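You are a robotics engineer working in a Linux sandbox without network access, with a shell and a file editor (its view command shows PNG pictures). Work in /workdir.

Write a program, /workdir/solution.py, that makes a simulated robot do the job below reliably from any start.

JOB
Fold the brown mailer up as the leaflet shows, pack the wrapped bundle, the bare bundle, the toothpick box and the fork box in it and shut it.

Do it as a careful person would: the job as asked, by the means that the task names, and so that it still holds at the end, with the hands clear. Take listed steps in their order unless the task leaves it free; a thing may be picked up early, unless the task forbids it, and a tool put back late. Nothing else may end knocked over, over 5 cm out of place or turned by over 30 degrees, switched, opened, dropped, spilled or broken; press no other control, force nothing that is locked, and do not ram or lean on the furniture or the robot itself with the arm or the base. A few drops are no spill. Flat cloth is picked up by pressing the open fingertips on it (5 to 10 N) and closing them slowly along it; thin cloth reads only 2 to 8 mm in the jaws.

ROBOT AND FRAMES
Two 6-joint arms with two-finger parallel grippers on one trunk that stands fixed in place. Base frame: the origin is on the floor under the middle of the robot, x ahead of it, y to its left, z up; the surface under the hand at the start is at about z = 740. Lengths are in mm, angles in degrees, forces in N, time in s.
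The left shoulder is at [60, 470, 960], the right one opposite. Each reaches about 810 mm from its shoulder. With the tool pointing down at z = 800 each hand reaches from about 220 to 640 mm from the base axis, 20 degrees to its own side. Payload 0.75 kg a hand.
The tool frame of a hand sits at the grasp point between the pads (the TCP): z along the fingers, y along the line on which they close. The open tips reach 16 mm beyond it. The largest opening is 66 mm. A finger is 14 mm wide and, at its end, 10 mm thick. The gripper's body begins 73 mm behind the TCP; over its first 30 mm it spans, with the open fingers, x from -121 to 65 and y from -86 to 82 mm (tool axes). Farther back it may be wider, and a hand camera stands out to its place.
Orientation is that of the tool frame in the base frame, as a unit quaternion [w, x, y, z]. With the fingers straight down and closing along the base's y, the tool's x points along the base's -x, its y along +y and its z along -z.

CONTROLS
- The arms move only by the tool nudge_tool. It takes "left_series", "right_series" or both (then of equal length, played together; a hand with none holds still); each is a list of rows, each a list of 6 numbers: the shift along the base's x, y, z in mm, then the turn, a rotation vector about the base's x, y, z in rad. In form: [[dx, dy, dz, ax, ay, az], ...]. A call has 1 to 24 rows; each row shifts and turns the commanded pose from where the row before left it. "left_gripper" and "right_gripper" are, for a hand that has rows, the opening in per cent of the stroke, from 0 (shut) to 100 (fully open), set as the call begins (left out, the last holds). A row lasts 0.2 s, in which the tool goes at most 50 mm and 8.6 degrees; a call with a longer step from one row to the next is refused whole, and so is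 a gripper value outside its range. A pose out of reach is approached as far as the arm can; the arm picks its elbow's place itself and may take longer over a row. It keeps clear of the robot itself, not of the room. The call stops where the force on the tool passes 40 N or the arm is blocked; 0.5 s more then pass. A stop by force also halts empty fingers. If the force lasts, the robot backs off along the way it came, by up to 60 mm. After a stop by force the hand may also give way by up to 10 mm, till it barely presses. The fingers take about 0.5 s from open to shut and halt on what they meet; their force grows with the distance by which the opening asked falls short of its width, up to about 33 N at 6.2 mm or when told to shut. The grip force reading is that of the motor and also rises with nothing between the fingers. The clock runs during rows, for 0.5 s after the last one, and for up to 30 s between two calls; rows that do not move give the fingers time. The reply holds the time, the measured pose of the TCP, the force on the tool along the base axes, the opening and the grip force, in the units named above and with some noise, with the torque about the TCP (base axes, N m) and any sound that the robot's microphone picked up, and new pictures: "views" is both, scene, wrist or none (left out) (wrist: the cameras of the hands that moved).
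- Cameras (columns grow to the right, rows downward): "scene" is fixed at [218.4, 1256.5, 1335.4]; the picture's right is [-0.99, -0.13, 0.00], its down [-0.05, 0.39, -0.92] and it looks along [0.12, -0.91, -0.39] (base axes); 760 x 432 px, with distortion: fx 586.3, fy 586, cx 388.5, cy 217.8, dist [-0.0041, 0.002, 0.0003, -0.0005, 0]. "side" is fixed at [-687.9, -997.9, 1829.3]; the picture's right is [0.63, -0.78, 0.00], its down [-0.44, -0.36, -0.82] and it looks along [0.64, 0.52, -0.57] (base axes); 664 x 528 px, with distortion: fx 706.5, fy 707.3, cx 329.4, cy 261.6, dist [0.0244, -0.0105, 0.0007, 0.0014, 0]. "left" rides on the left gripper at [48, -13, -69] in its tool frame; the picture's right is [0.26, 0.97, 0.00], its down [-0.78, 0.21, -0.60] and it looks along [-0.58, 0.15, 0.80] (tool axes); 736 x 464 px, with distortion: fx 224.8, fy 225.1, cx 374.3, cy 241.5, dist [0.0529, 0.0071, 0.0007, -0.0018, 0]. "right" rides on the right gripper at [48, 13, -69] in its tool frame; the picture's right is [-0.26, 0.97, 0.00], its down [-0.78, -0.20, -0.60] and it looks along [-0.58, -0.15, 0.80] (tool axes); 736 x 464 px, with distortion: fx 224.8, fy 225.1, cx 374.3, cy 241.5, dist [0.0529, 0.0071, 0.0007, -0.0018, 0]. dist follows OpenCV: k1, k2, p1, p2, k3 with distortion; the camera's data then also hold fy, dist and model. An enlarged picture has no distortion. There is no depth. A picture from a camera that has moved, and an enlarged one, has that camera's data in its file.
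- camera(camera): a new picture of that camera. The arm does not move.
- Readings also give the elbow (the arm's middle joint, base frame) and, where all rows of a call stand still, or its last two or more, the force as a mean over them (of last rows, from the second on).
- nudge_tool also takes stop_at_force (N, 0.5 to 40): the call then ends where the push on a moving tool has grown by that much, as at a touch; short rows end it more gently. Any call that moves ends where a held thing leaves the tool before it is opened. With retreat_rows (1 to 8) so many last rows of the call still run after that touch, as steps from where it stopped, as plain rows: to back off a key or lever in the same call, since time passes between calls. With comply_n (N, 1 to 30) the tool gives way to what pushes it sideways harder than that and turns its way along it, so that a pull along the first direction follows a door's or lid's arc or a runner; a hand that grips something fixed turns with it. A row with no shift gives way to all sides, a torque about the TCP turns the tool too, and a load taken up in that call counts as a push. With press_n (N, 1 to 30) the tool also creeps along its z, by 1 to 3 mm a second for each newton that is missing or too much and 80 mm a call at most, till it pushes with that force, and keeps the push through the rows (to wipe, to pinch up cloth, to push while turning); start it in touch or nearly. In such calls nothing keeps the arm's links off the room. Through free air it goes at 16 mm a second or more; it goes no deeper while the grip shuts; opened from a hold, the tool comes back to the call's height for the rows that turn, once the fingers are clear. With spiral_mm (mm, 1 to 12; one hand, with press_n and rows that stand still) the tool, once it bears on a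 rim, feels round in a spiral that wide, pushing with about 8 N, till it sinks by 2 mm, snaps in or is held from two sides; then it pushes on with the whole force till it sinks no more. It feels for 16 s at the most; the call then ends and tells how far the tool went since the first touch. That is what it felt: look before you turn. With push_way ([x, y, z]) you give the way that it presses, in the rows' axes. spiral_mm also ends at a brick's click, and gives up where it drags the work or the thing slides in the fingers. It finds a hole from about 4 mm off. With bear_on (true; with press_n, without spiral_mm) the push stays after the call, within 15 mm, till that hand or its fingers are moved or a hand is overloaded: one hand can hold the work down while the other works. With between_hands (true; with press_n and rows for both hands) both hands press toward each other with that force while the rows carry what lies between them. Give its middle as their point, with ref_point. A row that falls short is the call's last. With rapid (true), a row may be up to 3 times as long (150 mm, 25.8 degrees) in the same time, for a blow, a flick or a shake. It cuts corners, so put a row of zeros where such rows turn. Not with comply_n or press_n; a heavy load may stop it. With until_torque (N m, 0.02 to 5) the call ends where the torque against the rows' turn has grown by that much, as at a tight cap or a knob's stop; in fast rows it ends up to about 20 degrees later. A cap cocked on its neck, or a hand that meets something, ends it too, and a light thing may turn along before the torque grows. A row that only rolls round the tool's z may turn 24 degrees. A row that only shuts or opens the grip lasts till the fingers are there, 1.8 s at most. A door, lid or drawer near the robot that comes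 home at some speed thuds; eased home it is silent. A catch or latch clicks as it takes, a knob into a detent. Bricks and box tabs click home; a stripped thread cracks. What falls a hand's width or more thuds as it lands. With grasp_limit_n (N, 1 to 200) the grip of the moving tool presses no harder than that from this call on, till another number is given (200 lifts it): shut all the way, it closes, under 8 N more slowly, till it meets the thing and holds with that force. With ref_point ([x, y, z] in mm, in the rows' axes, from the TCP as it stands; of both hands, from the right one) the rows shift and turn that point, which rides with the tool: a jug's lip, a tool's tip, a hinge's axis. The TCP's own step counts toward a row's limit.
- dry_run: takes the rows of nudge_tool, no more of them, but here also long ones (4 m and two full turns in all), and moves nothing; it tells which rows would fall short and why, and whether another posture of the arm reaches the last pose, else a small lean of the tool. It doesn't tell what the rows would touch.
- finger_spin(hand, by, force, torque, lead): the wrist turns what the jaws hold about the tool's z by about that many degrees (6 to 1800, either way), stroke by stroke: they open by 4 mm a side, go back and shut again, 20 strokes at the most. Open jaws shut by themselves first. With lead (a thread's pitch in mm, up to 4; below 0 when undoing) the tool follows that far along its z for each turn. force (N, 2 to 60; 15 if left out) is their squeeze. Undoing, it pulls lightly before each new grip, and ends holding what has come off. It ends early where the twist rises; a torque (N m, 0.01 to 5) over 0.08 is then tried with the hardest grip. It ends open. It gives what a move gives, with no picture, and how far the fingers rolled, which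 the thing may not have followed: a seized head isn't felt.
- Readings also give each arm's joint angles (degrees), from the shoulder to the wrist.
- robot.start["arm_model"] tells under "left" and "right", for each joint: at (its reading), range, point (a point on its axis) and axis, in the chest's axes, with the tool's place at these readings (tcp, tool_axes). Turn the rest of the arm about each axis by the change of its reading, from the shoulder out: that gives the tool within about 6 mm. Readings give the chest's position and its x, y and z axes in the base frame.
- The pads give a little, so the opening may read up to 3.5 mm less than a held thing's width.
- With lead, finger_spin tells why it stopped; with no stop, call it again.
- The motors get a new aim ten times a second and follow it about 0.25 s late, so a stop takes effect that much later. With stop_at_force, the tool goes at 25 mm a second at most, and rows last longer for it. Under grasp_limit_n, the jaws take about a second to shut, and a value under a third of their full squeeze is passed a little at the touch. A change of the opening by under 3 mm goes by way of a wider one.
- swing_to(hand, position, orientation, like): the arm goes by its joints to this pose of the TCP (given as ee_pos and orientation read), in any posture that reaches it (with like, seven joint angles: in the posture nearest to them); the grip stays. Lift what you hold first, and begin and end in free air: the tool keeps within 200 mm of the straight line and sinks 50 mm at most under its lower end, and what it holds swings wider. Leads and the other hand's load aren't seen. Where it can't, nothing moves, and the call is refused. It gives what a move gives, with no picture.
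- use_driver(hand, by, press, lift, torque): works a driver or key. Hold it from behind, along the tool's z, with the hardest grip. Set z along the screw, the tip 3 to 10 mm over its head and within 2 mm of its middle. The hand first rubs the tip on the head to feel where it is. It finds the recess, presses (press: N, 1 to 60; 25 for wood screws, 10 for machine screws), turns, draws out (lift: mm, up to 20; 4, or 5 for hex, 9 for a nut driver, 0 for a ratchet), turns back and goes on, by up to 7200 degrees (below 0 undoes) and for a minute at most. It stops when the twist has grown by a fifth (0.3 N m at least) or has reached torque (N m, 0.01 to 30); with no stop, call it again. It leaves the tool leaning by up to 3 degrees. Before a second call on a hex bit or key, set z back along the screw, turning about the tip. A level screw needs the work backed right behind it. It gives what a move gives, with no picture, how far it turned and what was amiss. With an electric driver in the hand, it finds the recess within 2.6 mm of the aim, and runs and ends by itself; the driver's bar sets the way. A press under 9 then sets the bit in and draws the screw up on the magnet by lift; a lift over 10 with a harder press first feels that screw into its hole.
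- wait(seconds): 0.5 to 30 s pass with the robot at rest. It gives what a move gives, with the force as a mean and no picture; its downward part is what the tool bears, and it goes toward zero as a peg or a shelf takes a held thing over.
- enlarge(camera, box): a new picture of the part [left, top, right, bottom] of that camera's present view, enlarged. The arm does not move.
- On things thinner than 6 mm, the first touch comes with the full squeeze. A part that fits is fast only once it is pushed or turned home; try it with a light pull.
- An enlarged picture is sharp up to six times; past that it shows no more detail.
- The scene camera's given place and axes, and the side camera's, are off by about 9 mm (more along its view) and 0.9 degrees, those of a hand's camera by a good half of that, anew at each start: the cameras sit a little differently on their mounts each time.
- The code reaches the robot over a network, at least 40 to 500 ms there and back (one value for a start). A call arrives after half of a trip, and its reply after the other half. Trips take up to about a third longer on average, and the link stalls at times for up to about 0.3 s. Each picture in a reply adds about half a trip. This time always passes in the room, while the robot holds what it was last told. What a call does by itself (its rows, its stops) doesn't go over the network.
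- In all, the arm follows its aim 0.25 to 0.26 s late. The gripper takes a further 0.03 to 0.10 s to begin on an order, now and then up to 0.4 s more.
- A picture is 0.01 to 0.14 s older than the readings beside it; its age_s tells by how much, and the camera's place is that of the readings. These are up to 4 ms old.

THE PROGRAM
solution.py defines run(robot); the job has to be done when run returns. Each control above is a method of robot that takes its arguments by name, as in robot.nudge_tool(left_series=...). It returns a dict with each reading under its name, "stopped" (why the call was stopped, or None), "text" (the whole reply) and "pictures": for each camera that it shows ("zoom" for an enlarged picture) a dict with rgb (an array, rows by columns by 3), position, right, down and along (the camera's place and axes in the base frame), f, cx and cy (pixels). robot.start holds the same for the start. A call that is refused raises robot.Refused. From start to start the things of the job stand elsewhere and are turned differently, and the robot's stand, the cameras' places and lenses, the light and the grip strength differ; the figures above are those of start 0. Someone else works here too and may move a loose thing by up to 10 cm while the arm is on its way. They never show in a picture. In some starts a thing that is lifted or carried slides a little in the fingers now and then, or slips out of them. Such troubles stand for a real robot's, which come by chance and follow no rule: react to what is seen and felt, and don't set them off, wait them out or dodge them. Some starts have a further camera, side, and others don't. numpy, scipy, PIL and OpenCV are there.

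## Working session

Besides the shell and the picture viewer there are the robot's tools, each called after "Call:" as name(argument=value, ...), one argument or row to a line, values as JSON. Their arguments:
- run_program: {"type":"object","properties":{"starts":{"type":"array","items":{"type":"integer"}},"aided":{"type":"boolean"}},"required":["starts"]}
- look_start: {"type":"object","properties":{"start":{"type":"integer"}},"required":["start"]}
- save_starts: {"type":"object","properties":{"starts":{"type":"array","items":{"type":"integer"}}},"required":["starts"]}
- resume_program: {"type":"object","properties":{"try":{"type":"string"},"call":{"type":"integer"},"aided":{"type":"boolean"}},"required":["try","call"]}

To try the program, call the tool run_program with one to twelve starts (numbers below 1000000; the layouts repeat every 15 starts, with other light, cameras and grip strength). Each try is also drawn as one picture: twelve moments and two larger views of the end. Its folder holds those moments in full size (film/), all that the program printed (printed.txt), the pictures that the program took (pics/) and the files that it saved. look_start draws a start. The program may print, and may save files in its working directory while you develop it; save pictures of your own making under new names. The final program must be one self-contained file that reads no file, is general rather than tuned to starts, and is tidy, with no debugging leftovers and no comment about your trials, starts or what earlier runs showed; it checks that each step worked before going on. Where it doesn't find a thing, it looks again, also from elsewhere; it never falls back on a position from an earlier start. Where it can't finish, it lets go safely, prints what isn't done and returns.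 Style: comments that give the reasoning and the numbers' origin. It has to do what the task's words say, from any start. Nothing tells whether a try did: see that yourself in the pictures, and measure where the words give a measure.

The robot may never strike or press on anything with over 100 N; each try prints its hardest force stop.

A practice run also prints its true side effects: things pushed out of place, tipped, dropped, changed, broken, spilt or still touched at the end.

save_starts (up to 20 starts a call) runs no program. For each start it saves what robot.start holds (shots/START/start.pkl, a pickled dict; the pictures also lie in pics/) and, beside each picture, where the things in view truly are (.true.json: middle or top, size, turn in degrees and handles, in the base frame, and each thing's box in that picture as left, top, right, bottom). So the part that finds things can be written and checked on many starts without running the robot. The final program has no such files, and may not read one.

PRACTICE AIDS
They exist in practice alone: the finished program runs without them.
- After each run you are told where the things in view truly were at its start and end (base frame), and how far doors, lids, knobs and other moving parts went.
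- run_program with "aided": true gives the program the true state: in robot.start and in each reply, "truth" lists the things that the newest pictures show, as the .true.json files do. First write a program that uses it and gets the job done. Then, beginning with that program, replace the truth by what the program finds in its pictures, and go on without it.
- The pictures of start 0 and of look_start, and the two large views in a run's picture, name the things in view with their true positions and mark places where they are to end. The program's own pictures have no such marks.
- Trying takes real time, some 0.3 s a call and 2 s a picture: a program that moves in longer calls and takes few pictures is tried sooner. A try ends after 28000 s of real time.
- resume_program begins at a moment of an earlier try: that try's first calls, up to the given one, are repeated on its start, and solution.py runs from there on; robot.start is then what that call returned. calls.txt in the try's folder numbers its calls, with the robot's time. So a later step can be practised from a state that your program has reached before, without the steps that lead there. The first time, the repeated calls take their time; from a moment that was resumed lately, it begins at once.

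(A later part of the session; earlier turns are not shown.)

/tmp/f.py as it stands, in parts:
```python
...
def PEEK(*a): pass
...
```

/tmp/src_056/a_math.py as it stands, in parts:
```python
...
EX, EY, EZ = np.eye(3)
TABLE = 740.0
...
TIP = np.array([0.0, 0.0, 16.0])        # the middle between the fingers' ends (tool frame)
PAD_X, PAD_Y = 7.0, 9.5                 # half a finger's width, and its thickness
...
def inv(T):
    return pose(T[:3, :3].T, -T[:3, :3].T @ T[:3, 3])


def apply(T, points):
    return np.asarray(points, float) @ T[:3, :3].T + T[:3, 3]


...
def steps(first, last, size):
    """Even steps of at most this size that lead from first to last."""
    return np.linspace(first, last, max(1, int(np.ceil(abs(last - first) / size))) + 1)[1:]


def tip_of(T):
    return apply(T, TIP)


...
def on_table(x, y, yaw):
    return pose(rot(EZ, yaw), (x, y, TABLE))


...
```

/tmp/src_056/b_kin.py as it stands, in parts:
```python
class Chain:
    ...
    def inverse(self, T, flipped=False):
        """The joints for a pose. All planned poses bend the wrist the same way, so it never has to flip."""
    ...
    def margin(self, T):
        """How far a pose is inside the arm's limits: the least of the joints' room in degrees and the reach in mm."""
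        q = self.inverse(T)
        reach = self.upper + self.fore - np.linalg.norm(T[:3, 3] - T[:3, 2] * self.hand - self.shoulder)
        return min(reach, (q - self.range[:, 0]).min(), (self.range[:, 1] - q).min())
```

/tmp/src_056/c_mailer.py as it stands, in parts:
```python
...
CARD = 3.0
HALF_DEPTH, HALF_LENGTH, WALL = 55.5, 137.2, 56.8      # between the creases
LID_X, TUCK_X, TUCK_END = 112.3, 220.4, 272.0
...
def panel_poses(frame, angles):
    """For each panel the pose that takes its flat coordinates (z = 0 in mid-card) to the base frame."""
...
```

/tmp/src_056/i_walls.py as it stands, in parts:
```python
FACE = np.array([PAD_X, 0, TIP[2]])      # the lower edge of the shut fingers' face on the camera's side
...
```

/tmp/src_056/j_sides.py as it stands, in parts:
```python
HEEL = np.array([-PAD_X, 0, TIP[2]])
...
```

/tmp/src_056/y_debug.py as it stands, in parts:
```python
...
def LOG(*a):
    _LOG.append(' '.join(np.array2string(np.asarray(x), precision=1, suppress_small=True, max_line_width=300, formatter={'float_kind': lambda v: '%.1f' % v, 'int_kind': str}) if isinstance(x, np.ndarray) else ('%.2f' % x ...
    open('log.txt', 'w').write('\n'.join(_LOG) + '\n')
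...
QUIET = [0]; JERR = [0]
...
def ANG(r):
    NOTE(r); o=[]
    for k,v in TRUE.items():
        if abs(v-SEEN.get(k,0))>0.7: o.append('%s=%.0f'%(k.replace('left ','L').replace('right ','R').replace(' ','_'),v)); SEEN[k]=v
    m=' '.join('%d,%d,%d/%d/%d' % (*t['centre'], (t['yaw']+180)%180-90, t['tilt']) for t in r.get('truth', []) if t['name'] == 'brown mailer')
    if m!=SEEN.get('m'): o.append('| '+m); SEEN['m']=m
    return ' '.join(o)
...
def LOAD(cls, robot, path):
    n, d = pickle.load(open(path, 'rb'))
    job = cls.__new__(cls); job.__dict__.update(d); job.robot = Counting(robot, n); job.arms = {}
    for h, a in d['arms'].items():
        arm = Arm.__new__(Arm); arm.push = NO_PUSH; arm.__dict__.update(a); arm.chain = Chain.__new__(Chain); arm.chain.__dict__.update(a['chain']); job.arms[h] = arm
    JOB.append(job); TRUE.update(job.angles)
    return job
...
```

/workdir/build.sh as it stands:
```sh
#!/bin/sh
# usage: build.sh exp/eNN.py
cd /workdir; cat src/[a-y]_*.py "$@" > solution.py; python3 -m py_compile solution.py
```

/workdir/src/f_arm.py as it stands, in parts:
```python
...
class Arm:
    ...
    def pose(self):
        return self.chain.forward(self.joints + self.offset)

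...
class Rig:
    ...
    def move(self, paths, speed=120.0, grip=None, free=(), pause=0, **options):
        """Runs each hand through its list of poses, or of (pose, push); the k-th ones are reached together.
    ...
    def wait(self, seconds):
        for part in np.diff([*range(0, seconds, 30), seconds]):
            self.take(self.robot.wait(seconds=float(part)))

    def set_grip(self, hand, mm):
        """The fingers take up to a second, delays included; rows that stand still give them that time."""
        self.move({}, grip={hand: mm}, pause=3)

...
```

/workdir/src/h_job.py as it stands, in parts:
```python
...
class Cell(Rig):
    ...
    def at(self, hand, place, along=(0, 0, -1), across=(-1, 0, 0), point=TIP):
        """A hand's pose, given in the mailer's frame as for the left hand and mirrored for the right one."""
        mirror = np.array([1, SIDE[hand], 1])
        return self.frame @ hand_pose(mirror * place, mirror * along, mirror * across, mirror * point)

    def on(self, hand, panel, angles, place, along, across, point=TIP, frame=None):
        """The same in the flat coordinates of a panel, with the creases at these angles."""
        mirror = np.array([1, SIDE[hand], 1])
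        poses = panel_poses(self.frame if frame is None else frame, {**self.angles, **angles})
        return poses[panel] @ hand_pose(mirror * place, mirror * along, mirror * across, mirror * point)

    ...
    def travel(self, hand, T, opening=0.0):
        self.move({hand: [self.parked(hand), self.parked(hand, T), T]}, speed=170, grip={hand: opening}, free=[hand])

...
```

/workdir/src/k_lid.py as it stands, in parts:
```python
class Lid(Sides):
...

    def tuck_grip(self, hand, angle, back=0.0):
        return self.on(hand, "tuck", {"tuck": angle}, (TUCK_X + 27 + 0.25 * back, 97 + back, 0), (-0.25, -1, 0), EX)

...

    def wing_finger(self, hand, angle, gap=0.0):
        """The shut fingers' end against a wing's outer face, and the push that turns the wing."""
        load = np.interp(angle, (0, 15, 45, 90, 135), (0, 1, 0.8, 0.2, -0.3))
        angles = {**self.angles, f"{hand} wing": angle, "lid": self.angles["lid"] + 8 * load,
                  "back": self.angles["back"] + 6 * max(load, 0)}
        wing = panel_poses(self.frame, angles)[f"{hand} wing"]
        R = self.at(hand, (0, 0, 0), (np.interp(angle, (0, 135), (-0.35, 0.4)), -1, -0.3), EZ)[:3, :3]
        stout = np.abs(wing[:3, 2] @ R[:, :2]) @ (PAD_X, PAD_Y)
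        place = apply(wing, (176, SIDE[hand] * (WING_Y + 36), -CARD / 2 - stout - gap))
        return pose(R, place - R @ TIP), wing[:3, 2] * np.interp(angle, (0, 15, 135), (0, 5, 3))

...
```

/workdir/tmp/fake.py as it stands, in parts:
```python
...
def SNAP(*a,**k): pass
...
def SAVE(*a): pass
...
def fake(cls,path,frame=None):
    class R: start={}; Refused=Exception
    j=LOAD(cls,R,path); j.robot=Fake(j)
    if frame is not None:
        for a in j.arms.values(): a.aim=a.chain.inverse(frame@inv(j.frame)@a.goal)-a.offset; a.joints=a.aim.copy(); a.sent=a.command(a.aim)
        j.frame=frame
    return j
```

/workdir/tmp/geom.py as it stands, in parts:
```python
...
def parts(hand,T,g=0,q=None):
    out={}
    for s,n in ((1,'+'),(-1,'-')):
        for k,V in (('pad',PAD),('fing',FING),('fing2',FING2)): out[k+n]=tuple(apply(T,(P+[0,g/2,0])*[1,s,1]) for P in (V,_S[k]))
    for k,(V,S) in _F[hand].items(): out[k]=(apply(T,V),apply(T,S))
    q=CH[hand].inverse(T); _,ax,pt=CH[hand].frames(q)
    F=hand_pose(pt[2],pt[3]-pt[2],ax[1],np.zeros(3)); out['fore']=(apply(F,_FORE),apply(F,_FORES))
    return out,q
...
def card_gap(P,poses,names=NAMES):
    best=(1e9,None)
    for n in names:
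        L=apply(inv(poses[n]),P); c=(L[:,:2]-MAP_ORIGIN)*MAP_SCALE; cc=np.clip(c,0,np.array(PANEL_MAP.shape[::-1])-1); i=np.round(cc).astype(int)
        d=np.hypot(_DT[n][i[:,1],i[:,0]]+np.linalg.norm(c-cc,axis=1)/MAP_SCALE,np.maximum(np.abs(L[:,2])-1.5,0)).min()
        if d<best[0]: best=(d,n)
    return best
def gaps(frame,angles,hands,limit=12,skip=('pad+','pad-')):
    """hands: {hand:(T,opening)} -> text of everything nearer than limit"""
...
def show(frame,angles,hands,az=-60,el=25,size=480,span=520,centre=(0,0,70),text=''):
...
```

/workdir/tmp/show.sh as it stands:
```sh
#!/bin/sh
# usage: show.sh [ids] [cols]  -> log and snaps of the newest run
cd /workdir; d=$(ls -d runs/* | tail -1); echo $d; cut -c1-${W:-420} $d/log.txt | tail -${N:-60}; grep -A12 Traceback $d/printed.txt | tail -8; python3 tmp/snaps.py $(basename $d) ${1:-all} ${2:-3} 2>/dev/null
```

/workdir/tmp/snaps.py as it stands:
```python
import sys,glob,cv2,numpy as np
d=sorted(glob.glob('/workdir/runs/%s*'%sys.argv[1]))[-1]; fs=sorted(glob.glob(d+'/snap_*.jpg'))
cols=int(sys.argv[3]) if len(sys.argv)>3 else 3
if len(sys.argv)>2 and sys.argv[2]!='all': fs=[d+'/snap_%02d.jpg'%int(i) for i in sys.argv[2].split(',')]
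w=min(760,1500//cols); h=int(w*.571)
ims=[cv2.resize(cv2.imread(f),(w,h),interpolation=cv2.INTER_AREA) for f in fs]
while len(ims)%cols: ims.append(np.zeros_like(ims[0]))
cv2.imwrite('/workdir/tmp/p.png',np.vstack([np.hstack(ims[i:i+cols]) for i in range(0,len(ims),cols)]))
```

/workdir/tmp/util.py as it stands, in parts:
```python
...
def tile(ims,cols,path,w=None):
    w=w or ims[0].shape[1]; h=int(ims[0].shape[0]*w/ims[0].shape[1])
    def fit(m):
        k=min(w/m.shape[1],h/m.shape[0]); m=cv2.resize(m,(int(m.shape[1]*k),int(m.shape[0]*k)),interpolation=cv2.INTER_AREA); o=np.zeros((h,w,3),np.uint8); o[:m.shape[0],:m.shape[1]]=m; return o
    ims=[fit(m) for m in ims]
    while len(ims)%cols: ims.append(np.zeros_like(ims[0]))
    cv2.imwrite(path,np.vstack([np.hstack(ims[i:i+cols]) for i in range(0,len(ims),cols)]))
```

```bash
cd /workdir; cat >> src/k_lid.py <<'E'

    def backstop(self, gap=0.0, up=0.0):
        """The right fingers' end on the table behind the back wall, the hand leaning away from the lid."""
        R = self.at("right", (0, 0, 0), (-0.35, -0.7, -1), -EY)[:3, :3]
        stout = np.abs(self.frame[:3, :3].T @ R[:, :2]) @ (PAD_X, PAD_Y)
        return pose(R, apply(self.frame, (HALF_DEPTH + 2.5 + stout[0] + gap, -108, stout[2] + up)) - R @ TIP)

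    def on_tuck(self, lid, tuck, gap=0.0):
        """The left fingers' end on the tuck's outer face, and the push that holds both creases at these angles."""
        panel = panel_poses(self.frame, {**self.angles, "lid": lid, "tuck": tuck})["tuck"]
        R = self.at("left", (0, 0, 0), (-0.05, -0.22, -1), -EX)[:3, :3]
        rising = panel[2, 0] > 0
        corner = (FACE if rising else HEEL) + np.sign(panel[:3, 2] @ R[:, 1]) * PAD_Y * EY
        place = apply(panel, (TUCK_X + (41 if rising else 27), -95, -CARD / 2 - gap))
        return pose(R, place - R @ corner), np.interp(lid, (0, 5), (0, 1)) * (9 * panel[:3, 2] + 3 * panel[:3, 0])

    def close_lid(self):
        def tuck(lid):
            return np.interp(lid, (0, 5, 40, 58), (self.angles["tuck"], 88, 92, 107))
        self.travel("right", pose(p=self.frame[:3, :3] @ (0, -90, 40)) @ self.backstop(20, 20))
        self.move({"right": self.backstop(12, 15)}, free=["right"])
        self.move({"right": [self.backstop(1.5, 3), (self.backstop(1.5), -12 * EZ)]}, speed=25)
        first = self.on_tuck(0, tuck(0))[0]
        self.move({"left": [self.at("left", (-50, 230, 230)), pose(p=35 * EZ) @ first]}, speed=170, grip={"left": 0}, free=["left"])
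        self.move({"left": first}, speed=40)
        for a, b, n in ((0, 5, 1), (5, 25, 5), (25, 45, 5), (45, 60, 4), (60, 70, 4), (70, 79, 3)):
            self.move({"left": [self.on_tuck(c, tuck(c)) for c in steps(a, b, n)]}, speed=35)
            SNAP(self, "lid %d" % b, (0, -60, 90), 400)
E
cat > tmp/t31.py <<'E'
exec(open('/workdir/tmp/fake.py').read())
for y in (20,60):
    j=fake(Lid,'/workdir/runs/057_start4/ck_Fright.pkl',on_table(362,y,4)); B=j.backstop(); print(np.round(CH['right'].inverse(B)))
    ims=[]
    for a,t in ((0,59),(5,88),(25,90),(45,96),(60,107),(79,107)):
        T=j.on_tuck(a,t)[0]; A={**j.angles,'lid':a,'tuck':t}; H={'left':(T,0),'right':(B,0)}
        print(y,a,np.round(CH['left'].inverse(T)),np.round(apply(inv(j.frame),tip_of(T))),gaps(j.frame,A,H))
        if a in (0,45,79): ims.append(show(j.frame,A,H,az=-110,el=15,centre=(0,-100,130)))
tile(ims,3,'/workdir/tmp/p.png')
j=fake(Lid,'/workdir/runs/057_start4/ck_Fright.pkl'); j.close_lid()
E
python3 tmp/t31.py
```

```text
[31. 54. 72. 44. 62. 99.]
20 0 [54. 60. 16.  9. 95. 59.] [  49. -104.  193.] L: LIMIT -43 q=[54 60 16  9 95 59] | R: fing-/back 0, fing2-/lid 0, rail/right wing 0, d405/table 29
20 5 [56. 62. 16.  9. 93. 60.] [  30. -104.  172.] L: LIMIT -28 q=[56 62 16  9 93 60] | R: fing-/back 0, fing2-/lid 1, rail/right wing 0, d405/table 29
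20 25 [59. 63. 16.  8. 92. 63.] [  -6. -104.  155.] L: LIMIT -7 q=[59 63 16  8 92 63] | R: fing-/back 0, rail/right wing 5, d405/table 29
20 45 [61. 56. 33.  8. 80. 64.] [ -33. -104.  127.] L: LIMIT 11 q=[61 56 33  8 80 64] | R: fing-/back 0, d405/table 29
20 60 [62. 55. 41.  8. 74. 64.] [ -43. -104.   99.] L:  | R: fing-/back 0, d405/table 29
20 79 [62. 56. 46.  8. 68. 64.] [ -50. -104.   65.] L:  | R: fing-/back 0, d405/table 29
[ 35.  58.  63.  43.  64. 106.]
60 0 [52. 59. 16.  9. 96. 57.] [  49. -104.  193.] L: LIMIT -12 q=[52 59 16  9 96 57] | R: fing-/back 0, fing2-/lid 0, rail/right wing 0, d405/table 29
60 5 [53. 57. 24.  9. 90. 58.] [  30. -104.  172.] L: LIMIT 4 q=[53 57 24  9 90 58] | R: fing-/back 0, fing2-/lid 1, rail/right wing 0, d405/table 29
60 25 [56. 47. 45.  9. 78. 59.] [  -6. -104.  155.] L:  | R: fing-/back 0, rail/right wing 5, d405/table 29
60 45 [59. 45. 56.  9. 70. 60.] [ -33. -104.  127.] L:  | R: fing-/back 0, d405/table 29
60 60 [60. 45. 60.  9. 65. 60.] [ -43. -104.   99.] L:  | R: fing-/back 0, d405/table 29
60 79 [60. 47. 64.  9. 60. 60.] [ -50. -104.   65.] L:  | R: fing-/back 0, d405/table 29
  NEAR <module>:close_lid:74 #2 R fing/back 4@4/5; R rail/right wing 2@4/5
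  NEAR <module>:close_lid:75 #3 R rail/right wing 0@3/8Traceback (most recent call last):
  File "/workdir/tmp/t31.py", line 10, in <module>
    j=fake(Lid,'/workdir/runs/057_start4/ck_Fright.pkl'); j.close_lid()
                                                          ~~~~~~~~~~~^^
  File "/workdir/src/k_lid.py", line 77, in close_lid
    self.move({"left": [self.at("left", (-50, 230, 230)), pose(p=35 * EZ) @ first]}, speed=170, grip={"left": 0}, free=["left"])
    ~~~~~~~~~^^^^^^^^^^^^^^^^^^^^^^^^^^^^^^^^^^^^^^^^^^^^^^^^^^^^^^^^^^^^^^^^^^^^^^^^^^^^^^^^^^^^^^^^^^^^^^^^^^^^^^^^^^^^^^^^^^^
  File "/workdir/src/f_arm.py", line 107, in move
    raise Trouble(f"the {hand} arm does not reach far enough")
Trouble: the left arm does not reach far enough
```

View /workdir/tmp/p.png

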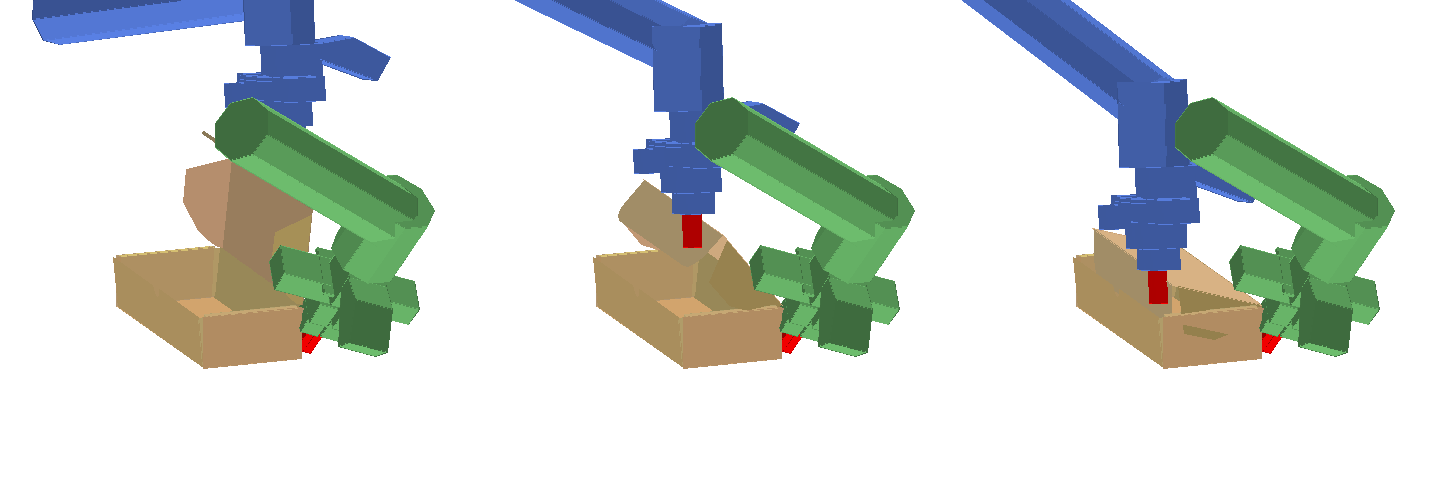

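```bash
cd /workdir; cat > tmp/t32.py <<'E'
exec(open('/workdir/tmp/fake.py').read())
import itertools
j=fake(Lid,'/workdir/runs/057_start4/ck_Fright.pkl',on_table(362,60,4)); F=j.frame
A={**j.angles,'right wing':70}; PS=[panel_poses(F,{**A,'lid':a}) for a in (-3,20,45,65)]
res=[]
for bx,sy,ax,Y in itertools.product((0.4,0.55,0.7),(0.5,0.65,0.8),(-0.3,0,0.3),(85,100)):
    R=j.at('right',(0,0,0),(-bx,-sy,-1),(ax,-1,0))[:3,:3]; st=np.abs(F[:3,:3].T@R[:,:2])@(PAD_X,PAD_Y)
    T=pose(R,apply(F,(70,-Y,st[2]))-R@TIP); P,q=parts('right',T,0)
    S=apply(inv(PS[0]['back']),np.concatenate([P[k][1] for k in P if k[:3] in('pad','fin')])); S=S[(S[:,0]<112)&(np.abs(S[:,1])<134)]
    k=S[:,2].argmax(); dx=S[k,2]+1.5; T=pose(p=F[:3,0]*dx)@T; P,q=parts('right',T,0)
    g={n:min(card_gap(P[n][1][::2],p,['lid','right wing','right outer','right top','tuck'])[0] for p in PS) for n in ('rail','cube','fing2+','fing2-')}
    res.append((min(min(g.values()),P['d405'][1][:,2].min()-TABLE-15,CH['right'].margin(T)/2),bx,sy,ax,Y,round(70+dx,1),'touch z',round(S[k,0]-55),'y',round(S[k,1]),{n:round(v) for n,v in g.items()},round(P['d405'][1][:,2].min()-TABLE),round(CH['right'].margin(T))))
for r in sorted(res,key=lambda r:-r[0])[:10]: print(r)
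E
python3 tmp/t32.py | sed 's/np.float[0-9]*//g'
```

```text
((1.4474554598123746), 0.4, 0.65, -0.3, 100, (74.0), 'touch z', 46, 'y', -114, {'rail': 8, 'cube': 21, 'fing2+': 30, 'fing2-': 1}, 26, 7)
((0.9593549426926415), 0.55, 0.65, -0.3, 100, (68.8), 'touch z', 50, 'y', -113, {'rail': 7, 'cube': 30, 'fing2+': 33, 'fing2-': 5}, 22, 2)
((0.0), 0.4, 0.5, -0.3, 85, (73.4), 'touch z', 48, 'y', -95, {'rail': 0, 'cube': 22, 'fing2+': 30, 'fing2-': 2}, 39, 2)
((0.0), 0.4, 0.5, -0.3, 100, (73.4), 'touch z', 48, 'y', -110, {'rail': 0, 'cube': 22, 'fing2+': 30, 'fing2-': 2}, 39, 5)
((0.0), 0.4, 0.5, 0, 85, (73.2), 'touch z', 38, 'y', -117, {'rail': 0, 'cube': 39, 'fing2+': 33, 'fing2-': 5}, 47, 2)
((0.0), 0.4, 0.5, 0, 100, (73.2), 'touch z', 38, 'y', -132, {'rail': 0, 'cube': 39, 'fing2+': 34, 'fing2-': 6}, 47, 5)
((0.0), 0.4, 0.5, 0.3, 85, (76.2), 'touch z', 42, 'y', -110, {'rail': 0, 'cube': 52, 'fing2+': 30, 'fing2-': 2}, 57, 1)
((0.0), 0.4, 0.5, 0.3, 100, (76.2), 'touch z', 42, 'y', -125, {'rail': 0, 'cube': 52, 'fing2+': 34, 'fing2-': 8}, 57, 4)
((0.0), 0.4, 0.65, -0.3, 85, (74.0), 'touch z', 46, 'y', -99, {'rail': 0, 'cube': 21, 'fing2+': 30, 'fing2-': 1}, 26, 5)
((0.0), 0.4, 0.65, 0, 85, (74.2), 'touch z', 35, 'y', -119, {'rail': 0, 'cube': 39, 'fing2+': 33, 'fing2-': 5}, 33, 5)
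```

```bash
cd /workdir; sed -i 's/itertools.product((0.4,0.55,0.7),(0.5,0.65,0.8),(-0.3,0,0.3),(85,100))/itertools.product((0.3,0.4,0.5),(0.6,0.75,0.9),(-1,-0.5,0,0.4),(95,105))/; s/(ax,-1,0))/(-1,ax,0))/; s/P\[.d405.\]\[1\]\[:,2\].min()/min(P[n][1][:,2].min() for n in ("d405","rail","cube"))/g; s/margin(T)\/2/margin(T)*2/' tmp/t32.py; python3 tmp/t32.py | sed 's/np.float[0-9]*//g'
```

```text
((0.0), 0.3, 0.6, -1, 95, (77.5), 'touch z', 37, 'y', -122, {'rail': 14, 'cube': 0, 'fing2+': 13, 'fing2-': 0}, 36, 10)
((0.0), 0.3, 0.6, -1, 105, (77.5), 'touch z', 37, 'y', -132, {'rail': 20, 'cube': 0, 'fing2+': 13, 'fing2-': 4}, 36, 11)
((0.0), 0.3, 0.6, -0.5, 95, (73.3), 'touch z', 33, 'y', -129, {'rail': 12, 'cube': 0, 'fing2+': 3, 'fing2-': 0}, 41, 10)
((0.0), 0.3, 0.6, -0.5, 105, (69.9), 'touch z', 37, 'y', -131, {'rail': 12, 'cube': 0, 'fing2+': 0, 'fing2-': 3}, 41, 12)
((0.0), 0.3, 0.6, 0, 95, (66.9), 'touch z', 51, 'y', -95, {'rail': 0, 'cube': 0, 'fing2+': 0, 'fing2-': 0}, 34, 12)
((0.0), 0.3, 0.6, 0, 105, (66.9), 'touch z', 51, 'y', -105, {'rail': 0, 'cube': 0, 'fing2+': 0, 'fing2-': 4}, 34, 13)
((0.0), 0.3, 0.6, 0.4, 95, (73.1), 'touch z', 48, 'y', -101, {'rail': 0, 'cube': 0, 'fing2+': 0, 'fing2-': 10}, 33, 10)
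((0.0), 0.3, 0.6, 0.4, 105, (73.1), 'touch z', 48, 'y', -111, {'rail': 0, 'cube': 9, 'fing2+': 0, 'fing2-': 14}, 33, 12)
((0.0), 0.3, 0.75, -1, 95, (77.7), 'touch z', 34, 'y', -126, {'rail': 19, 'cube': 0, 'fing2+': 12, 'fing2-': 1}, 26, 11)
((0.0), 0.3, 0.75, -1, 105, (75.4), 'touch z', 36, 'y', -133, {'rail': 24, 'cube': 0, 'fing2+': 10, 'fing2-': 4}, 26, 13)
```

```bash
cd /workdir; python3 - <<'E'
s=open('src/k_lid.py').read()
a=s.index('    def backstop(')
s=s[:a]+'''    def backstop(self, gap=0.0, up=0.0):
        """The right fingers' end on the table behind the back wall, the hand leaning away from the lid and its wing."""
        return self.at("right", (71.5 + gap, 103, 6.5 + up), (-0.5, -0.65, -1), (-0.42, -1, 0))

    def on_tuck(self, lid, tuck, gap=0.0):
        """The left fingers' end on the tuck's outer face, and the push that holds both creases at these angles."""
        panel = panel_poses(self.frame, {**self.angles, "lid": lid, "tuck": tuck})["tuck"]
        R = self.at("left", (0, 0, 0), (np.interp(lid, (0, 45), (0.2, -0.05)), np.interp(lid, (0, 45), (-0.4, -0.22)), -1), -EX)[:3, :3]
        rising = panel[:3, 2] @ R[:, 0] > 0
        corner = (FACE if rising else HEEL) + np.sign(panel[:3, 2] @ R[:, 1]) * PAD_Y * EY
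        place = apply(panel, (TUCK_X + (41 if rising else 27), -95, -CARD / 2 - gap))
        return pose(R, place - R @ corner), np.interp(lid, (0, 5), (0, 1)) * (9 * panel[:3, 2] + 3 * panel[:3, 0])

    def close_lid(self):
        def tuck(lid):
            return np.interp(lid, (0, 5, 40, 58), (self.angles["tuck"], 88, 92, 107))

        def both(lids):
            left = [self.on_tuck(lid, tuck(lid)) for lid in lids]
            way = self.frame[:3, 0]
            return {"left": left, "right": [(self.backstop(), -15 * EZ - way * max(0, 0.8 * push @ way)) for _, push in left]}
        self.travel("right", pose(p=self.frame[:3, :3] @ (0, -70, 30)) @ self.backstop(20, 15))
        self.move({"right": self.backstop(14, 15)}, free=["right"])
        self.move({"right": [self.backstop(1, 3), (self.backstop(1), -15 * EZ)]}, speed=25)
        first = self.on_tuck(0, tuck(0))[0]
        self.move({"left": [self.at("left", (-50, 230, 230)), pose(p=35 * EZ) @ first]}, speed=170, grip={"left": 0}, free=["left"])
        self.move({"left": first}, speed=40)
        for a, b, n in ((0, 5, 1), (5, 25, 5), (25, 45, 5), (45, 60, 4), (60, 70, 4), (70, 79, 3)):
            self.move(both(steps(a, b, n)), speed=35)
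            SNAP(self, "lid %d" % b, (0, -60, 90), 400)
        self.wait(10)
        SAVE(self, "in")
        T = self.on_tuck(79, 93)[0]
        self.move({"left": (T, -4 * EZ), "right": (self.backstop(), -15 * EZ)}, speed=20)
        SNAP(self, "eased", (0, -60, 90), 400)
        self.move({"left": pose(p=self.frame[:3, :3] @ (-14, 0, 8)) @ T}, speed=20)
        SNAP(self, "off", (0, -60, 90), 400)
'''
open('src/k_lid.py','w').write(s)
E
sed -i 's/^        if a in (0,45,79).*//; s/^tile.*//' tmp/t31.py; python3 tmp/t31.py; cat > exp/e26.py <<'E'


def go(robot):
    j=LOAD(Lid,robot,'/workdir/runs/057_start4/ck_Fright.pkl'); QUIET[0]=1; ANG(robot.start)
    j.close_lid()
    j.wait(10); LOG(ANG(j.reply))
E
./build.sh exp/e26.py
```

```text
[32. 60. 58. 40. 74. 83.]
20 0 [57. 50. 34.  1. 71. 62.] [  48. -103.  196.] L:  | R: LIMIT 10 q=[32 60 58 40 74 83], fing-/back 0, d405/table 22
20 5 [58. 49. 42.  2. 67. 63.] [  30. -103.  174.] L:  | R: LIMIT 10 q=[32 60 58 40 74 83], fing-/back 0, d405/table 22
20 25 [60. 51. 39.  4. 73. 64.] [  -6. -104.  155.] L:  | R: LIMIT 10 q=[32 60 58 40 74 83], fing-/back 0, d405/table 22
20 45 [61. 56. 33.  8. 80. 64.] [ -33. -104.  127.] L: LIMIT 11 q=[61 56 33  8 80 64] | R: LIMIT 10 q=[32 60 58 40 74 83], fing-/back 0, d405/table 22
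20 60 [62. 55. 41.  8. 74. 64.] [ -43. -104.   99.] L:  | R: LIMIT 10 q=[32 60 58 40 74 83], fing-/back 0, d405/table 22
20 79 [62. 56. 46.  8. 68. 64.] [ -50. -104.   65.] L:  | R: LIMIT 10 q=[32 60 58 40 74 83], fing-/back 0, d405/table 22
[35. 66. 47. 40. 77. 89.]
60 0 [54. 39. 55.  2. 62. 60.] [  48. -103.  196.] L:  | R: LIMIT 4 q=[35 66 47 40 77 89], fing-/back 0, d405/table 22
60 5 [56. 39. 60.  3. 59. 60.] [  30. -103.  174.] L:  | R: LIMIT 4 q=[35 66 47 40 77 89], fing-/back 0, d405/table 22
60 25 [58. 41. 59.  5. 65. 61.] [  -6. -104.  155.] L:  | R: LIMIT 4 q=[35 66 47 40 77 89], fing-/back 0, d405/table 22
60 45 [59. 45. 56.  9. 70. 60.] [ -33. -104.  127.] L:  | R: LIMIT 4 q=[35 66 47 40 77 89], fing-/back 0, d405/table 22
60 60 [60. 45. 60.  9. 65. 60.] [ -43. -104.   99.] L:  | R: LIMIT 4 q=[35 66 47 40 77 89], fing-/back 0, d405/table 22
60 79 [60. 47. 64.  9. 60. 60.] [ -50. -104.   65.] L:  | R: LIMIT 4 q=[35 66 47 40 77 89], fing-/back 0, d405/table 22
  NEAR <module>:close_lid:78 #3 R d405/table 22@9/10
  NEAR <module>:close_lid:83 #7 R d405/table 22@0/5
  NEAR <module>:close_lid:83 #11 L d405/tuck 0@1/3
  NEAR <module>:close_lid:83 #12 L d405/tuck 0@0/3
  NEAR <module>:close_lid:88 #13 L d405/tuck 0@0/3
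  NEAR <module>:close_lid:90 #14 L d405/tuck 0@0/4
```

Call:
resume_program(
  try="057_start4",
  call=242,
  aided=true,
)

```text
start 4: the program ran to its end; ended at 938 s after 24 calls; force stops 0; side effects: none; picture: runs/058_start4/film.png
truly, at the start (base frame, mm): brown mailer middle [379.0, 57.0, 741.0], turned -99.0 degrees; wrapped bundle middle [453.0, 365.0, 750.0], turned -85.0 degrees; brown mailer inside top [383.0, 56.0, 743.0], turned -99.0 degrees; bare bundle middle [526.0, -305.0, 750.0], turned -96.0 degrees; toothpick box middle [355.0, 471.0, 750.0], turned -35.0 degrees; fork box middle [414.0, -402.0, 750.0], turned -6.0 degrees; brown mailer right wall top middle [347.0, -138.0, 741.0], turned to 0.0 degrees (shut 90.0, open 0.0); brown mailer right inner wall middle [342.0, -169.0, 741.0], turned to 0.0 degrees (shut 90.0, open 0.0); brown mailer right outer wall middle [352.0, -107.0, 741.0], turned to 0.0 degrees (shut 90.0, open 0.0); brown mailer left front ear middle [323.0, 226.0, 741.0], turned to -0.0 degrees (shut 90.0, open 0.0); brown mailer left outer wall middle [406.0, 221.0, 741.0], turned to 0.0 degrees (shut 90.0, open 0.0); brown mailer right front ear middle [272.0, -86.0, 741.0], turned to -0.0 degrees (shut 90.0, open 0.0); brown mailer left wall top middle [411.0, 252.0, 741.0], turned to 0.0 degrees (shut 90.0, open 0.0); brown mailer left inner wall middle [416.0, 283.0, 741.0], turned to 0.0 degrees (shut 90.0, open 0.0); brown mailer right back ear middle [435.0, -113.0, 741.0], turned to 0.0 degrees (shut 90.0, open 0.0); brown mailer left back ear middle [486.0, 200.0, 741.0], turned to 0.0 degrees (shut 90.0, open 0.0)
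truly, at the end (base frame, mm): brown mailer middle [355.0, 54.0, 741.0], turned -88.0 degrees; wrapped bundle middle [522.0, 399.0, 750.0], turned -84.0 degrees; brown mailer inside top [359.0, 55.0, 743.0], turned -88.0 degrees; bare bundle middle [526.0, -305.0, 750.0], turned -96.0 degrees; toothpick box middle [355.0, 471.0, 750.0], turned -35.0 degrees; fork box middle [414.0, -402.0, 750.0], turned -6.0 degrees; brown mailer right back ear middle [391.0, -78.0, 768.0], turned to 89.5 degrees (shut 90.0, open 0.0); brown mailer right front ear middle [326.0, -81.0, 771.0], turned to 89.5 degrees (shut 90.0, open 0.0); brown mailer right wall top middle [360.0, -80.0, 799.0], turned to 78.3 degrees (shut 90.0, open 0.0); brown mailer right inner wall middle [360.0, -76.0, 772.0], turned to 100.9 degrees (shut 90.0, open 0.0); brown mailer right outer wall middle [360.0, -83.0, 770.0], turned to 89.6 degrees (shut 90.0, open 0.0); brown mailer right lid wing middle [389.0, -76.0, 851.0], turned to 73.0 degrees (shut 90.0, open 0.0); brown mailer back wall middle [410.0, 57.0, 770.0], turned to 91.3 degrees (shut 90.0, open 0.0); brown mailer front wall middle [296.0, 52.0, 770.0], turned to 84.3 degrees (shut 90.0, open 0.0); brown mailer lid middle [403.0, 56.0, 852.0], turned to 4.9 degrees (shut 90.0, open 0.0); brown mailer tuck flap middle [373.0, 55.0, 913.0], turned to 65.6 degrees (shut 90.0, open 0.0)
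truly, parts that move: brown mailer right wall top turns from 90 (shut) to 0 (open) degrees: 0 at the start, 0 to 79.5 on the way, 78.3 at the end; brown mailer right inner wall turns from 90 (shut) to 0 (open) degrees: 0 at the start, 0 to 100.9 on the way, 100.9 at the end; brown mailer right outer wall turns from 90 (shut) to 0 (open) degrees: 0 at the start, 0 to 89.6 on the way, 89.6 at the end; brown mailer left front ear turns from 90 (shut) to 0 (open) degrees: -0 at the start, -0 to 89.4 on the way, 89.4 at the end; brown mailer left outer wall turns from 90 (shut) to 0 (open) degrees: 0 at the start, 0 to 89.5 on the way, 89.5 at the end; brown mailer right front ear turns from 90 (shut) to 0 (open) degrees: -0 at the start, -0 to 89.5 on the way, 89.5 at the end; brown mailer left wall top turns from 90 (shut) to 0 (open) degrees: 0 at the start, 0 to 87.2 on the way, 86.8 at the end; brown mailer left inner wall turns from 90 (shut) to 0 (open) degrees: 0 at the start, 0 to 92.5 on the way, 92.5 at the end
```

```bash
cd /workdir; sh tmp/show.sh 1,2,3,4,6,8 3
```

```text
runs/058_start4
  NEAR go:close_lid:1089 #245 R d405/table 22@9/10
  NEAR go:close_lid:1094 #249 R d405/table 22@0/5
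SNAP 1 lid 5 lid=9 tuck=89 | 360,57,741/4/0 L [-9.1 -2.2 -5.7] op0.2 R [1.5 -0.1 -1.4] op0.1
SNAP 2 lid 25 back=91 lid=14 tuck=99 | 359,60,741/3/0 L [-1.8 1.9 -4.2] op0.2 R [1.5 -0.1 -1.4] op0.1
SNAP 3 lid 45 lid=3 tuck=78 Rwing=73 | 359,60,742/3/0 L [9.4 6.8 -7.1] op0.2 R [1.3 -0.0 -1.3] op0.1
SNAP 4 lid 60 lid=8 tuck=99 | 363,61,741/5/0 L [19.0 6.4 -1.0] op0.2 R [1.2 -0.1 -1.3] op0.1
SNAP 5 lid 70 lid=11 tuck=112 | 362,61,741/4/0 L [22.1 5.5 4.3] op0.2 R [-0.5 -1.0 -1.0] op0.1
SNAP 6 lid 79 lid=3 tuck=91 | 361,61,744/4/2 L [23.5 5.4 6.3] op0.2 R [-1.4 -1.4 -1.2] op0.1
CHECKPOINT in call 261 real 239
  NEAR go:close_lid:1099 #262 L motor/tuck 5@0/3; L d405/lid 0@0/3
SNAP 7 eased lid=9 tuck=84 | 359,56,741/4/0 L [3.4 -0.2 -0.3] op0.2 R [-1.4 -1.5 -1.4] op0.1
  NEAR go:close_lid:1101 #264 L motor/tuck 5@0/4; L d405/tuck 2@0/4
SNAP 8 off lid=5 tuck=66 | 355,54,741/2/0 L [1.8 -1.6 0.6] op0.2 R [-1.4 -1.5 -1.4] op0.1
```

View /workdir/tmp/p.png

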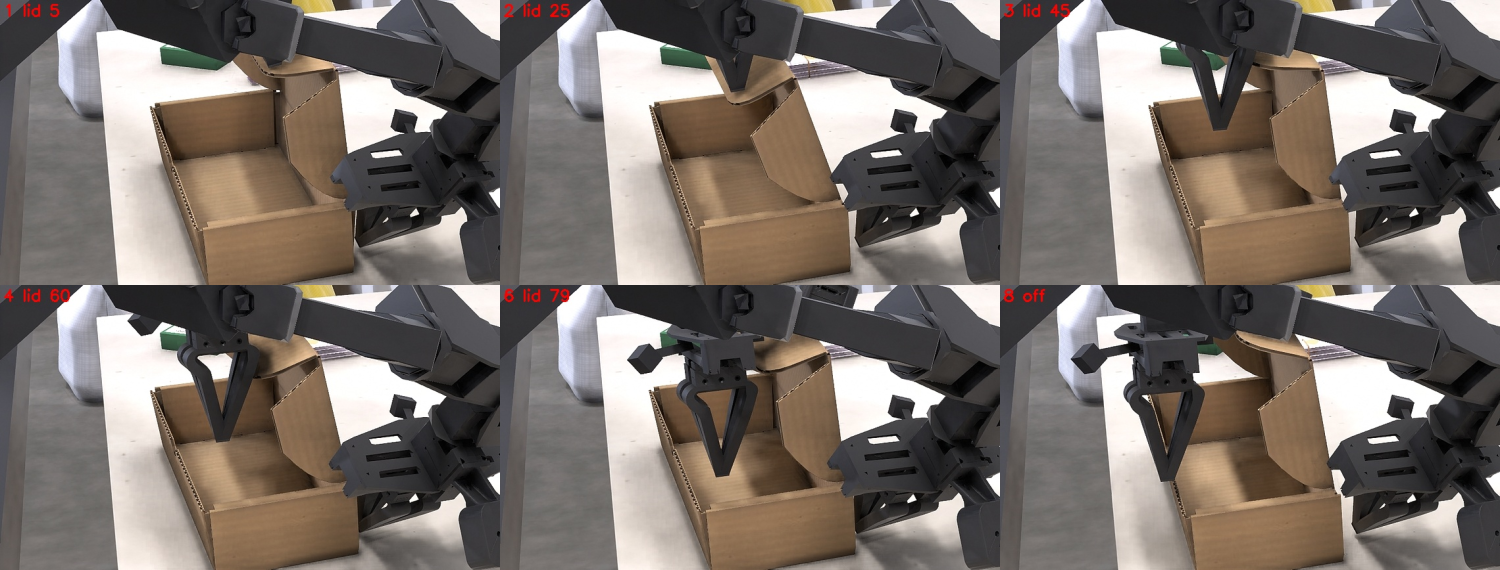

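```bash
cd /workdir; python3 - <<'E'
s=open('src/k_lid.py').read()
a=s.index('    def tuck_grip('); b=s.index('    def wing_finger(')
s=s[:a]+'''    def tuck_grip(self, lid, tuck, back=0.0):
        angles = {"lid": lid, "tuck": tuck, "back": max(self.angles["back"], np.interp(lid, (0, 15), (80, 90)))}
        return self.on("left", "tuck", angles, (TUCK_X + 28 + 0.2 * back, 102 + back, 0), (-0.2, -1, 0), EX)

    def break_lid(self):
        lid, tuck = self.angles["lid"], self.angles["tuck"]
        self.travel("left", self.tuck_grip(lid, tuck, 45), 44)
        self.move({"left": self.tuck_grip(lid, tuck)}, speed=60)
        self.set_grip("left", 0)
        LOG("pinch", self.arms["left"].opening, ANG(self.reply))
        self.move({"left": [(self.tuck_grip(lid + 8 * s, tuck + s * (80 - tuck)), -10 * EZ) for s in steps(0, 1, 0.1)]}, speed=50)
        for a, b in ((lid + 8, 35), (35, 58)):
            self.move({"left": [(self.tuck_grip(c, 80), -np.interp(c, (10, 40), (10, 3)) * EZ) for c in steps(a, b, 5)]}, speed=50)
            SNAP(self, "break", (0, 0, 90), 460)
        self.wait(12)
        self.move({"left": [self.tuck_grip(58 - 22 * s, 80 - 32 * s) for s in steps(0, 1, 0.2)]}, speed=50)
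        self.set_grip("left", 22)
        self.move({"left": self.tuck_grip(36, 48, 50)}, speed=60)
        SNAP(self, "let go", (0, 0, 90), 460)

'''+s[b:]
a=s.index('    def on_tuck(')
s=s[:a]+'''    def on_tuck(self, lid, tuck, back):
        """The left fingers' heel on the tuck's outer face, and the push that holds both creases at these angles."""
        panel = panel_poses(self.frame, {**self.angles, "back": back, "lid": lid, "tuck": tuck})["tuck"]
        R = self.at("left", (0, 0, 0), (-0.05, -0.22, -1), -EX)[:3, :3]
        place = apply(panel, (TUCK_X + 22, -90, -CARD / 2))
        return pose(R, place - R @ (HEEL + np.sign(panel[:3, 2] @ R[:, 1]) * PAD_Y * EY)), 8 * panel[:3, 2] + panel[:3, 0]

    def close_lid(self):
        rest = dict(self.angles)
        way, extra = self.frame[:3, 0], np.zeros(3)
        self.travel("right", pose(p=self.frame[:3, :3] @ (0, -70, 30)) @ self.backstop(20, 15))
        self.move({"right": self.backstop(14, 15)}, free=["right"])
        self.move({"right": [self.backstop(0, 3), (self.backstop(), -15 * EZ)]}, speed=25)
        first = self.on_tuck(rest["lid"], rest["tuck"], rest["back"])[0]
        self.move({"left": [self.at("left", (-50, 230, 220)), pose(p=35 * EZ) @ first]}, speed=170, grip={"left": 0}, free=["left"])
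        self.move({"left": pose(p=3 * EZ) @ first}, speed=40)
        stages = [(rest["lid"] + s * (56 - rest["lid"]), rest["tuck"] + s * (107 - rest["tuck"]), rest["back"] + s * (86 - rest["back"]))
                  for s in steps(0, 1, 0.2)] + [(lid, 107, 86) for lid in (56, 60, 64, 68, 72, 76, 79, 79)]
        for k, stage in enumerate(stages):
            T, push = self.on_tuck(*stage)
            self.move({"left": (T, push + extra), "right": (self.backstop(), -15 * EZ - way * max(0, 0.8 * (push + extra) @ way))}, speed=25, pause=1)
            miss = tip_of(T) - tip_of(self.arms["left"].pose)
            extra = np.clip(extra + 0.3 * miss, -6, 6)
            LOG(np.array(stage), "miss", miss @ self.frame[:3, :3], "extra", extra @ self.frame[:3, :3], ANG(self.reply))
            if k in (2, 5, 8, 12):
                SNAP(self, "lid", (0, -60, 70), 360)
        self.wait(10)
        SAVE(self, "in")
        T = self.on_tuck(79, 93, 86)[0]
        self.move({"left": (T, -4 * EZ), "right": (self.backstop(), -15 * EZ)}, speed=20)
        SNAP(self, "eased", (0, -60, 70), 360)
        self.move({"left": pose(p=self.frame[:3, :3] @ (-14, 0, 8)) @ T}, speed=20)
        SNAP(self, "off", (0, -60, 70), 360)
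'''
open('src/k_lid.py','w').write(s)
E
cat > tmp/t31.py <<'E'
exec(open('/workdir/tmp/fake.py').read())
for y in (20,60):
    j=fake(Lid,'/workdir/runs/057_start4/ck_Fright.pkl',on_table(362,y,4)); B=j.backstop()
    for a,t,b in ((0,0,45),(0,0,0),(8,80,0),(35,80,0),(58,80,0),(36,48,50)):
        T=j.tuck_grip(a,t,b); A={**j.angles,'lid':a,'tuck':t,'back':max(84,np.interp(a,(0,15),(80,90)))}
        print(y,a,t,np.round(CH['left'].inverse(T)),gaps(j.frame,A,{'left':(T,3)}))
    for a,t,b in ((36,48,90),(56,107,86),(79,107,86)):
        T=j.on_tuck(a,t,b)[0]; A={**j.angles,'lid':a,'tuck':t,'back':b}; H={'left':(T,0),'right':(B,0)}
        print(y,a,np.round(CH['left'].inverse(T)),np.round(apply(inv(j.frame),tip_of(T))),gaps(j.frame,A,H))
E
python3 tmp/t31.py; cat > exp/e26.py <<'E'


def go(robot):
    j=LOAD(Lid,robot,'/workdir/runs/057_start4/ck_Fright.pkl'); QUIET[0]=1; ANG(robot.start)
    j.break_lid(); j.move({'left':j.at('left',(-50,240,190))}); PEEK(j); SAVE(j,'broken')
    j.close_lid()
    j.wait(10); LOG(ANG(j.reply))
E
./build.sh exp/e26.py
```

```text
20 0 0 [ 14.  23. 116.  95.  71.  48.] L: 
20 0 0 [ 20.  27. 112. 100.  67.  48.] L: 
20 8 80 [ 28.  28. 131. 131.  75. -68.] L: 
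20 35 80 [  34.   39.  138.  139.   92. -112.] L: 
20 58 80 [  36.   51.  134.  137.  102. -141.] L: rail/table 8, plate/table 30, wrist/table 20
20 36 48 [ 26.  29. 148. 132.  87. -82.] L: 
20 36 [61. 54. 34.  8. 82. 64.] [-37. -99. 152.] L: LIMIT 12 q=[61 54 34  8 82 64] | R: LIMIT 10 q=[32 60 58 40 74 83], d405/table 22
20 56 [61. 53. 43.  8. 74. 64.] [-42. -99. 107.] L:  | R: LIMIT 10 q=[32 60 58 40 74 83], d405/table 22
20 79 [62. 50. 58.  9. 62. 62.] [-53. -81.  62.] L:  | R: LIMIT 10 q=[32 60 58 40 74 83], d405/table 22
60 0 0 [  7.  22. 118.  90.  75.  47.] L: 
60 0 0 [ 14.  25. 115.  96.  71.  47.] L: 
60 8 80 [ 20.  27. 135. 124.  78. -69.] L: 
60 35 80 [  26.   39.  141.  130.   95. -115.] L: 
60 58 80 [  28.   52.  138.  128.  104. -145.] L: rail/table 8, plate/table 30, wrist/table 20
60 36 48 [ 16.  29. 151. 121.  89. -84.] L: 
60 36 [59. 42. 56.  8. 73. 61.] [-37. -99. 152.] L:  | R: LIMIT 4 q=[35 66 47 40 77 89], d405/table 22
60 56 [59. 44. 61.  9. 65. 60.] [-42. -99. 107.] L:  | R: LIMIT 4 q=[35 66 47 40 77 89], d405/table 22
60 79 [60. 43. 73. 10. 55. 58.] [-53. -81.  62.] L:  | R: LIMIT 4 q=[35 66 47 40 77 89], d405/table 22
```

```bash
cd /workdir; python3 - <<'E'
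s=open('src/k_lid.py').read()
s=s.replace("(TUCK_X + 28 + 0.2 * back, 102 + back, 0), (-0.2, -1, 0), EX)","(TUCK_X + 28, 102 + back, 0), -EY, EX)")
s=s.replace("(35, 58))","(35, 53))").replace("self.tuck_grip(58 - 22 * s, 80 - 32 * s)","self.tuck_grip(53 - 21 * s, 80 - 32 * s)").replace("self.tuck_grip(36, 48, 50)","self.tuck_grip(32, 48, 50)")
s=s.replace("np.sign(panel[:3, 2] @ R[:, 1]) * PAD_Y","-np.sign(R[2, 1]) * PAD_Y").replace("HEEL + -np","HEEL - np")
open('src/k_lid.py','w').write(s)
E
sed -i 's/(58,80,0),(36,48,50)/(53,80,0),(32,48,50)/' tmp/t31.py; python3 tmp/t31.py | head -9; ./build.sh exp/e26.py
```

```text
20 0 0 [ 13.  31. 118. 105.  81.  37.] L: 
20 0 0 [ 20.  32. 114. 110.  77.  38.] L: 
20 8 80 [ 23.  32. 124. 115.  79. -61.] L: 
20 35 80 [  29.   36.  133.  122.   84. -105.] L: 
20 53 80 [  31.   42.  134.  125.   88. -130.] L: rail/table 30
20 32 48 [ 19.  30. 138. 113.  86. -70.] L: 
20 36 [61. 54. 34.  8. 82. 64.] [-37. -99. 152.] L: LIMIT 12 q=[61 54 34  8 82 64] | R: LIMIT 10 q=[32 60 58 40 74 83], d405/table 22
20 56 [61. 53. 43.  8. 74. 64.] [-42. -99. 107.] L:  | R: LIMIT 10 q=[32 60 58 40 74 83], d405/table 22
20 79 [62. 54. 49.  8. 67. 64.] [-53. -99.  66.] L:  | R: LIMIT 10 q=[32 60 58 40 74 83], d405/table 22
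```

Call:
resume_program(
  try="057_start4",
  call=242,
  aided=true,
)

```text
start 4: the program ran to its end; ended at 909 s after 9 calls; force stops 1, the hardest at 40 N; side effects: sample box flap is still touched; sample box left dust is still touched; picture: runs/059_start4/film.png
truly, at the start (base frame, mm): brown mailer middle [379.0, 57.0, 741.0], turned -99.0 degrees; wrapped bundle middle [453.0, 365.0, 750.0], turned -85.0 degrees; brown mailer inside top [383.0, 56.0, 743.0], turned -99.0 degrees; bare bundle middle [526.0, -305.0, 750.0], turned -96.0 degrees; toothpick box middle [355.0, 471.0, 750.0], turned -35.0 degrees; fork box middle [414.0, -402.0, 750.0], turned -6.0 degrees; brown mailer right wall top middle [347.0, -138.0, 741.0], turned to 0.0 degrees (shut 90.0, open 0.0); brown mailer right inner wall middle [342.0, -169.0, 741.0], turned to 0.0 degrees (shut 90.0, open 0.0); brown mailer right outer wall middle [352.0, -107.0, 741.0], turned to 0.0 degrees (shut 90.0, open 0.0); brown mailer left front ear middle [323.0, 226.0, 741.0], turned to -0.0 degrees (shut 90.0, open 0.0); brown mailer left outer wall middle [406.0, 221.0, 741.0], turned to 0.0 degrees (shut 90.0, open 0.0); brown mailer right front ear middle [272.0, -86.0, 741.0], turned to -0.0 degrees (shut 90.0, open 0.0); brown mailer left wall top middle [411.0, 252.0, 741.0], turned to 0.0 degrees (shut 90.0, open 0.0); brown mailer left inner wall middle [416.0, 283.0, 741.0], turned to 0.0 degrees (shut 90.0, open 0.0); brown mailer right back ear middle [435.0, -113.0, 741.0], turned to 0.0 degrees (shut 90.0, open 0.0); brown mailer left back ear middle [486.0, 200.0, 741.0], turned to 0.0 degrees (shut 90.0, open 0.0)
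truly, at the end (base frame, mm): brown mailer middle [354.0, 51.0, 747.0], turned -88.0 degrees; wrapped bundle middle [522.0, 399.0, 750.0], turned -84.0 degrees; brown mailer inside top [358.0, 51.0, 749.0], turned -88.0 degrees; bare bundle middle [526.0, -305.0, 750.0], turned -96.0 degrees; toothpick box middle [355.0, 471.0, 750.0], turned -35.0 degrees; fork box middle [414.0, -402.0, 750.0], turned -6.0 degrees; brown mailer left lid wing middle [352.0, 182.0, 844.0], turned to 80.7 degrees (shut 90.0, open 0.0); brown mailer left wall top middle [343.0, 186.0, 803.0], turned to 86.6 degrees (shut 90.0, open 0.0); brown mailer left inner wall middle [346.0, 182.0, 775.0], turned to 92.6 degrees (shut 90.0, open 0.0); brown mailer left front ear middle [312.0, 184.0, 772.0], turned to 89.4 degrees (shut 90.0, open 0.0); brown mailer left outer wall middle [346.0, 189.0, 775.0], turned to 89.5 degrees (shut 90.0, open 0.0); brown mailer tuck flap middle [329.0, 51.0, 884.0], turned to 101.2 degrees (shut 90.0, open 0.0); brown mailer right lid wing middle [364.0, -80.0, 846.0], turned to 72.3 degrees (shut 90.0, open 0.0); brown mailer lid middle [375.0, 53.0, 855.0], turned to 24.7 degrees (shut 90.0, open 0.0); brown mailer right wall top middle [355.0, -83.0, 805.0], turned to 95.6 degrees (shut 90.0, open 0.0); brown mailer right front ear middle [324.0, -84.0, 775.0], turned to 89.4 degrees (shut 90.0, open 0.0)
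truly, parts that move: brown mailer right wall top turns from 90 (shut) to 0 (open) degrees: 0 at the start, 0 to 95.6 on the way, 95.6 at the end; brown mailer right inner wall turns from 90 (shut) to 0 (open) degrees: 0 at the start, 0 to 100.5 on the way, 100.5 at the end; brown mailer right outer wall turns from 90 (shut) to 0 (open) degrees: 0 at the start, 0 to 89.6 on the way, 89.6 at the end; brown mailer left front ear turns from 90 (shut) to 0 (open) degrees: -0 at the start, -0 to 89.4 on the way, 89.4 at the end; brown mailer left outer wall turns from 90 (shut) to 0 (open) degrees: 0 at the start, 0 to 89.5 on the way, 89.5 at the end; brown mailer right front ear turns from 90 (shut) to 0 (open) degrees: -0 at the start, -0 to 89.4 on the way, 89.4 at the end; brown mailer left wall top turns from 90 (shut) to 0 (open) degrees: 0 at the start, 0 to 86.8 on the way, 86.6 at the end; brown mailer left inner wall turns from 90 (shut) to 0 (open) degrees: 0 at the start, 0 to 92.6 on the way, 92.6 at the end
```

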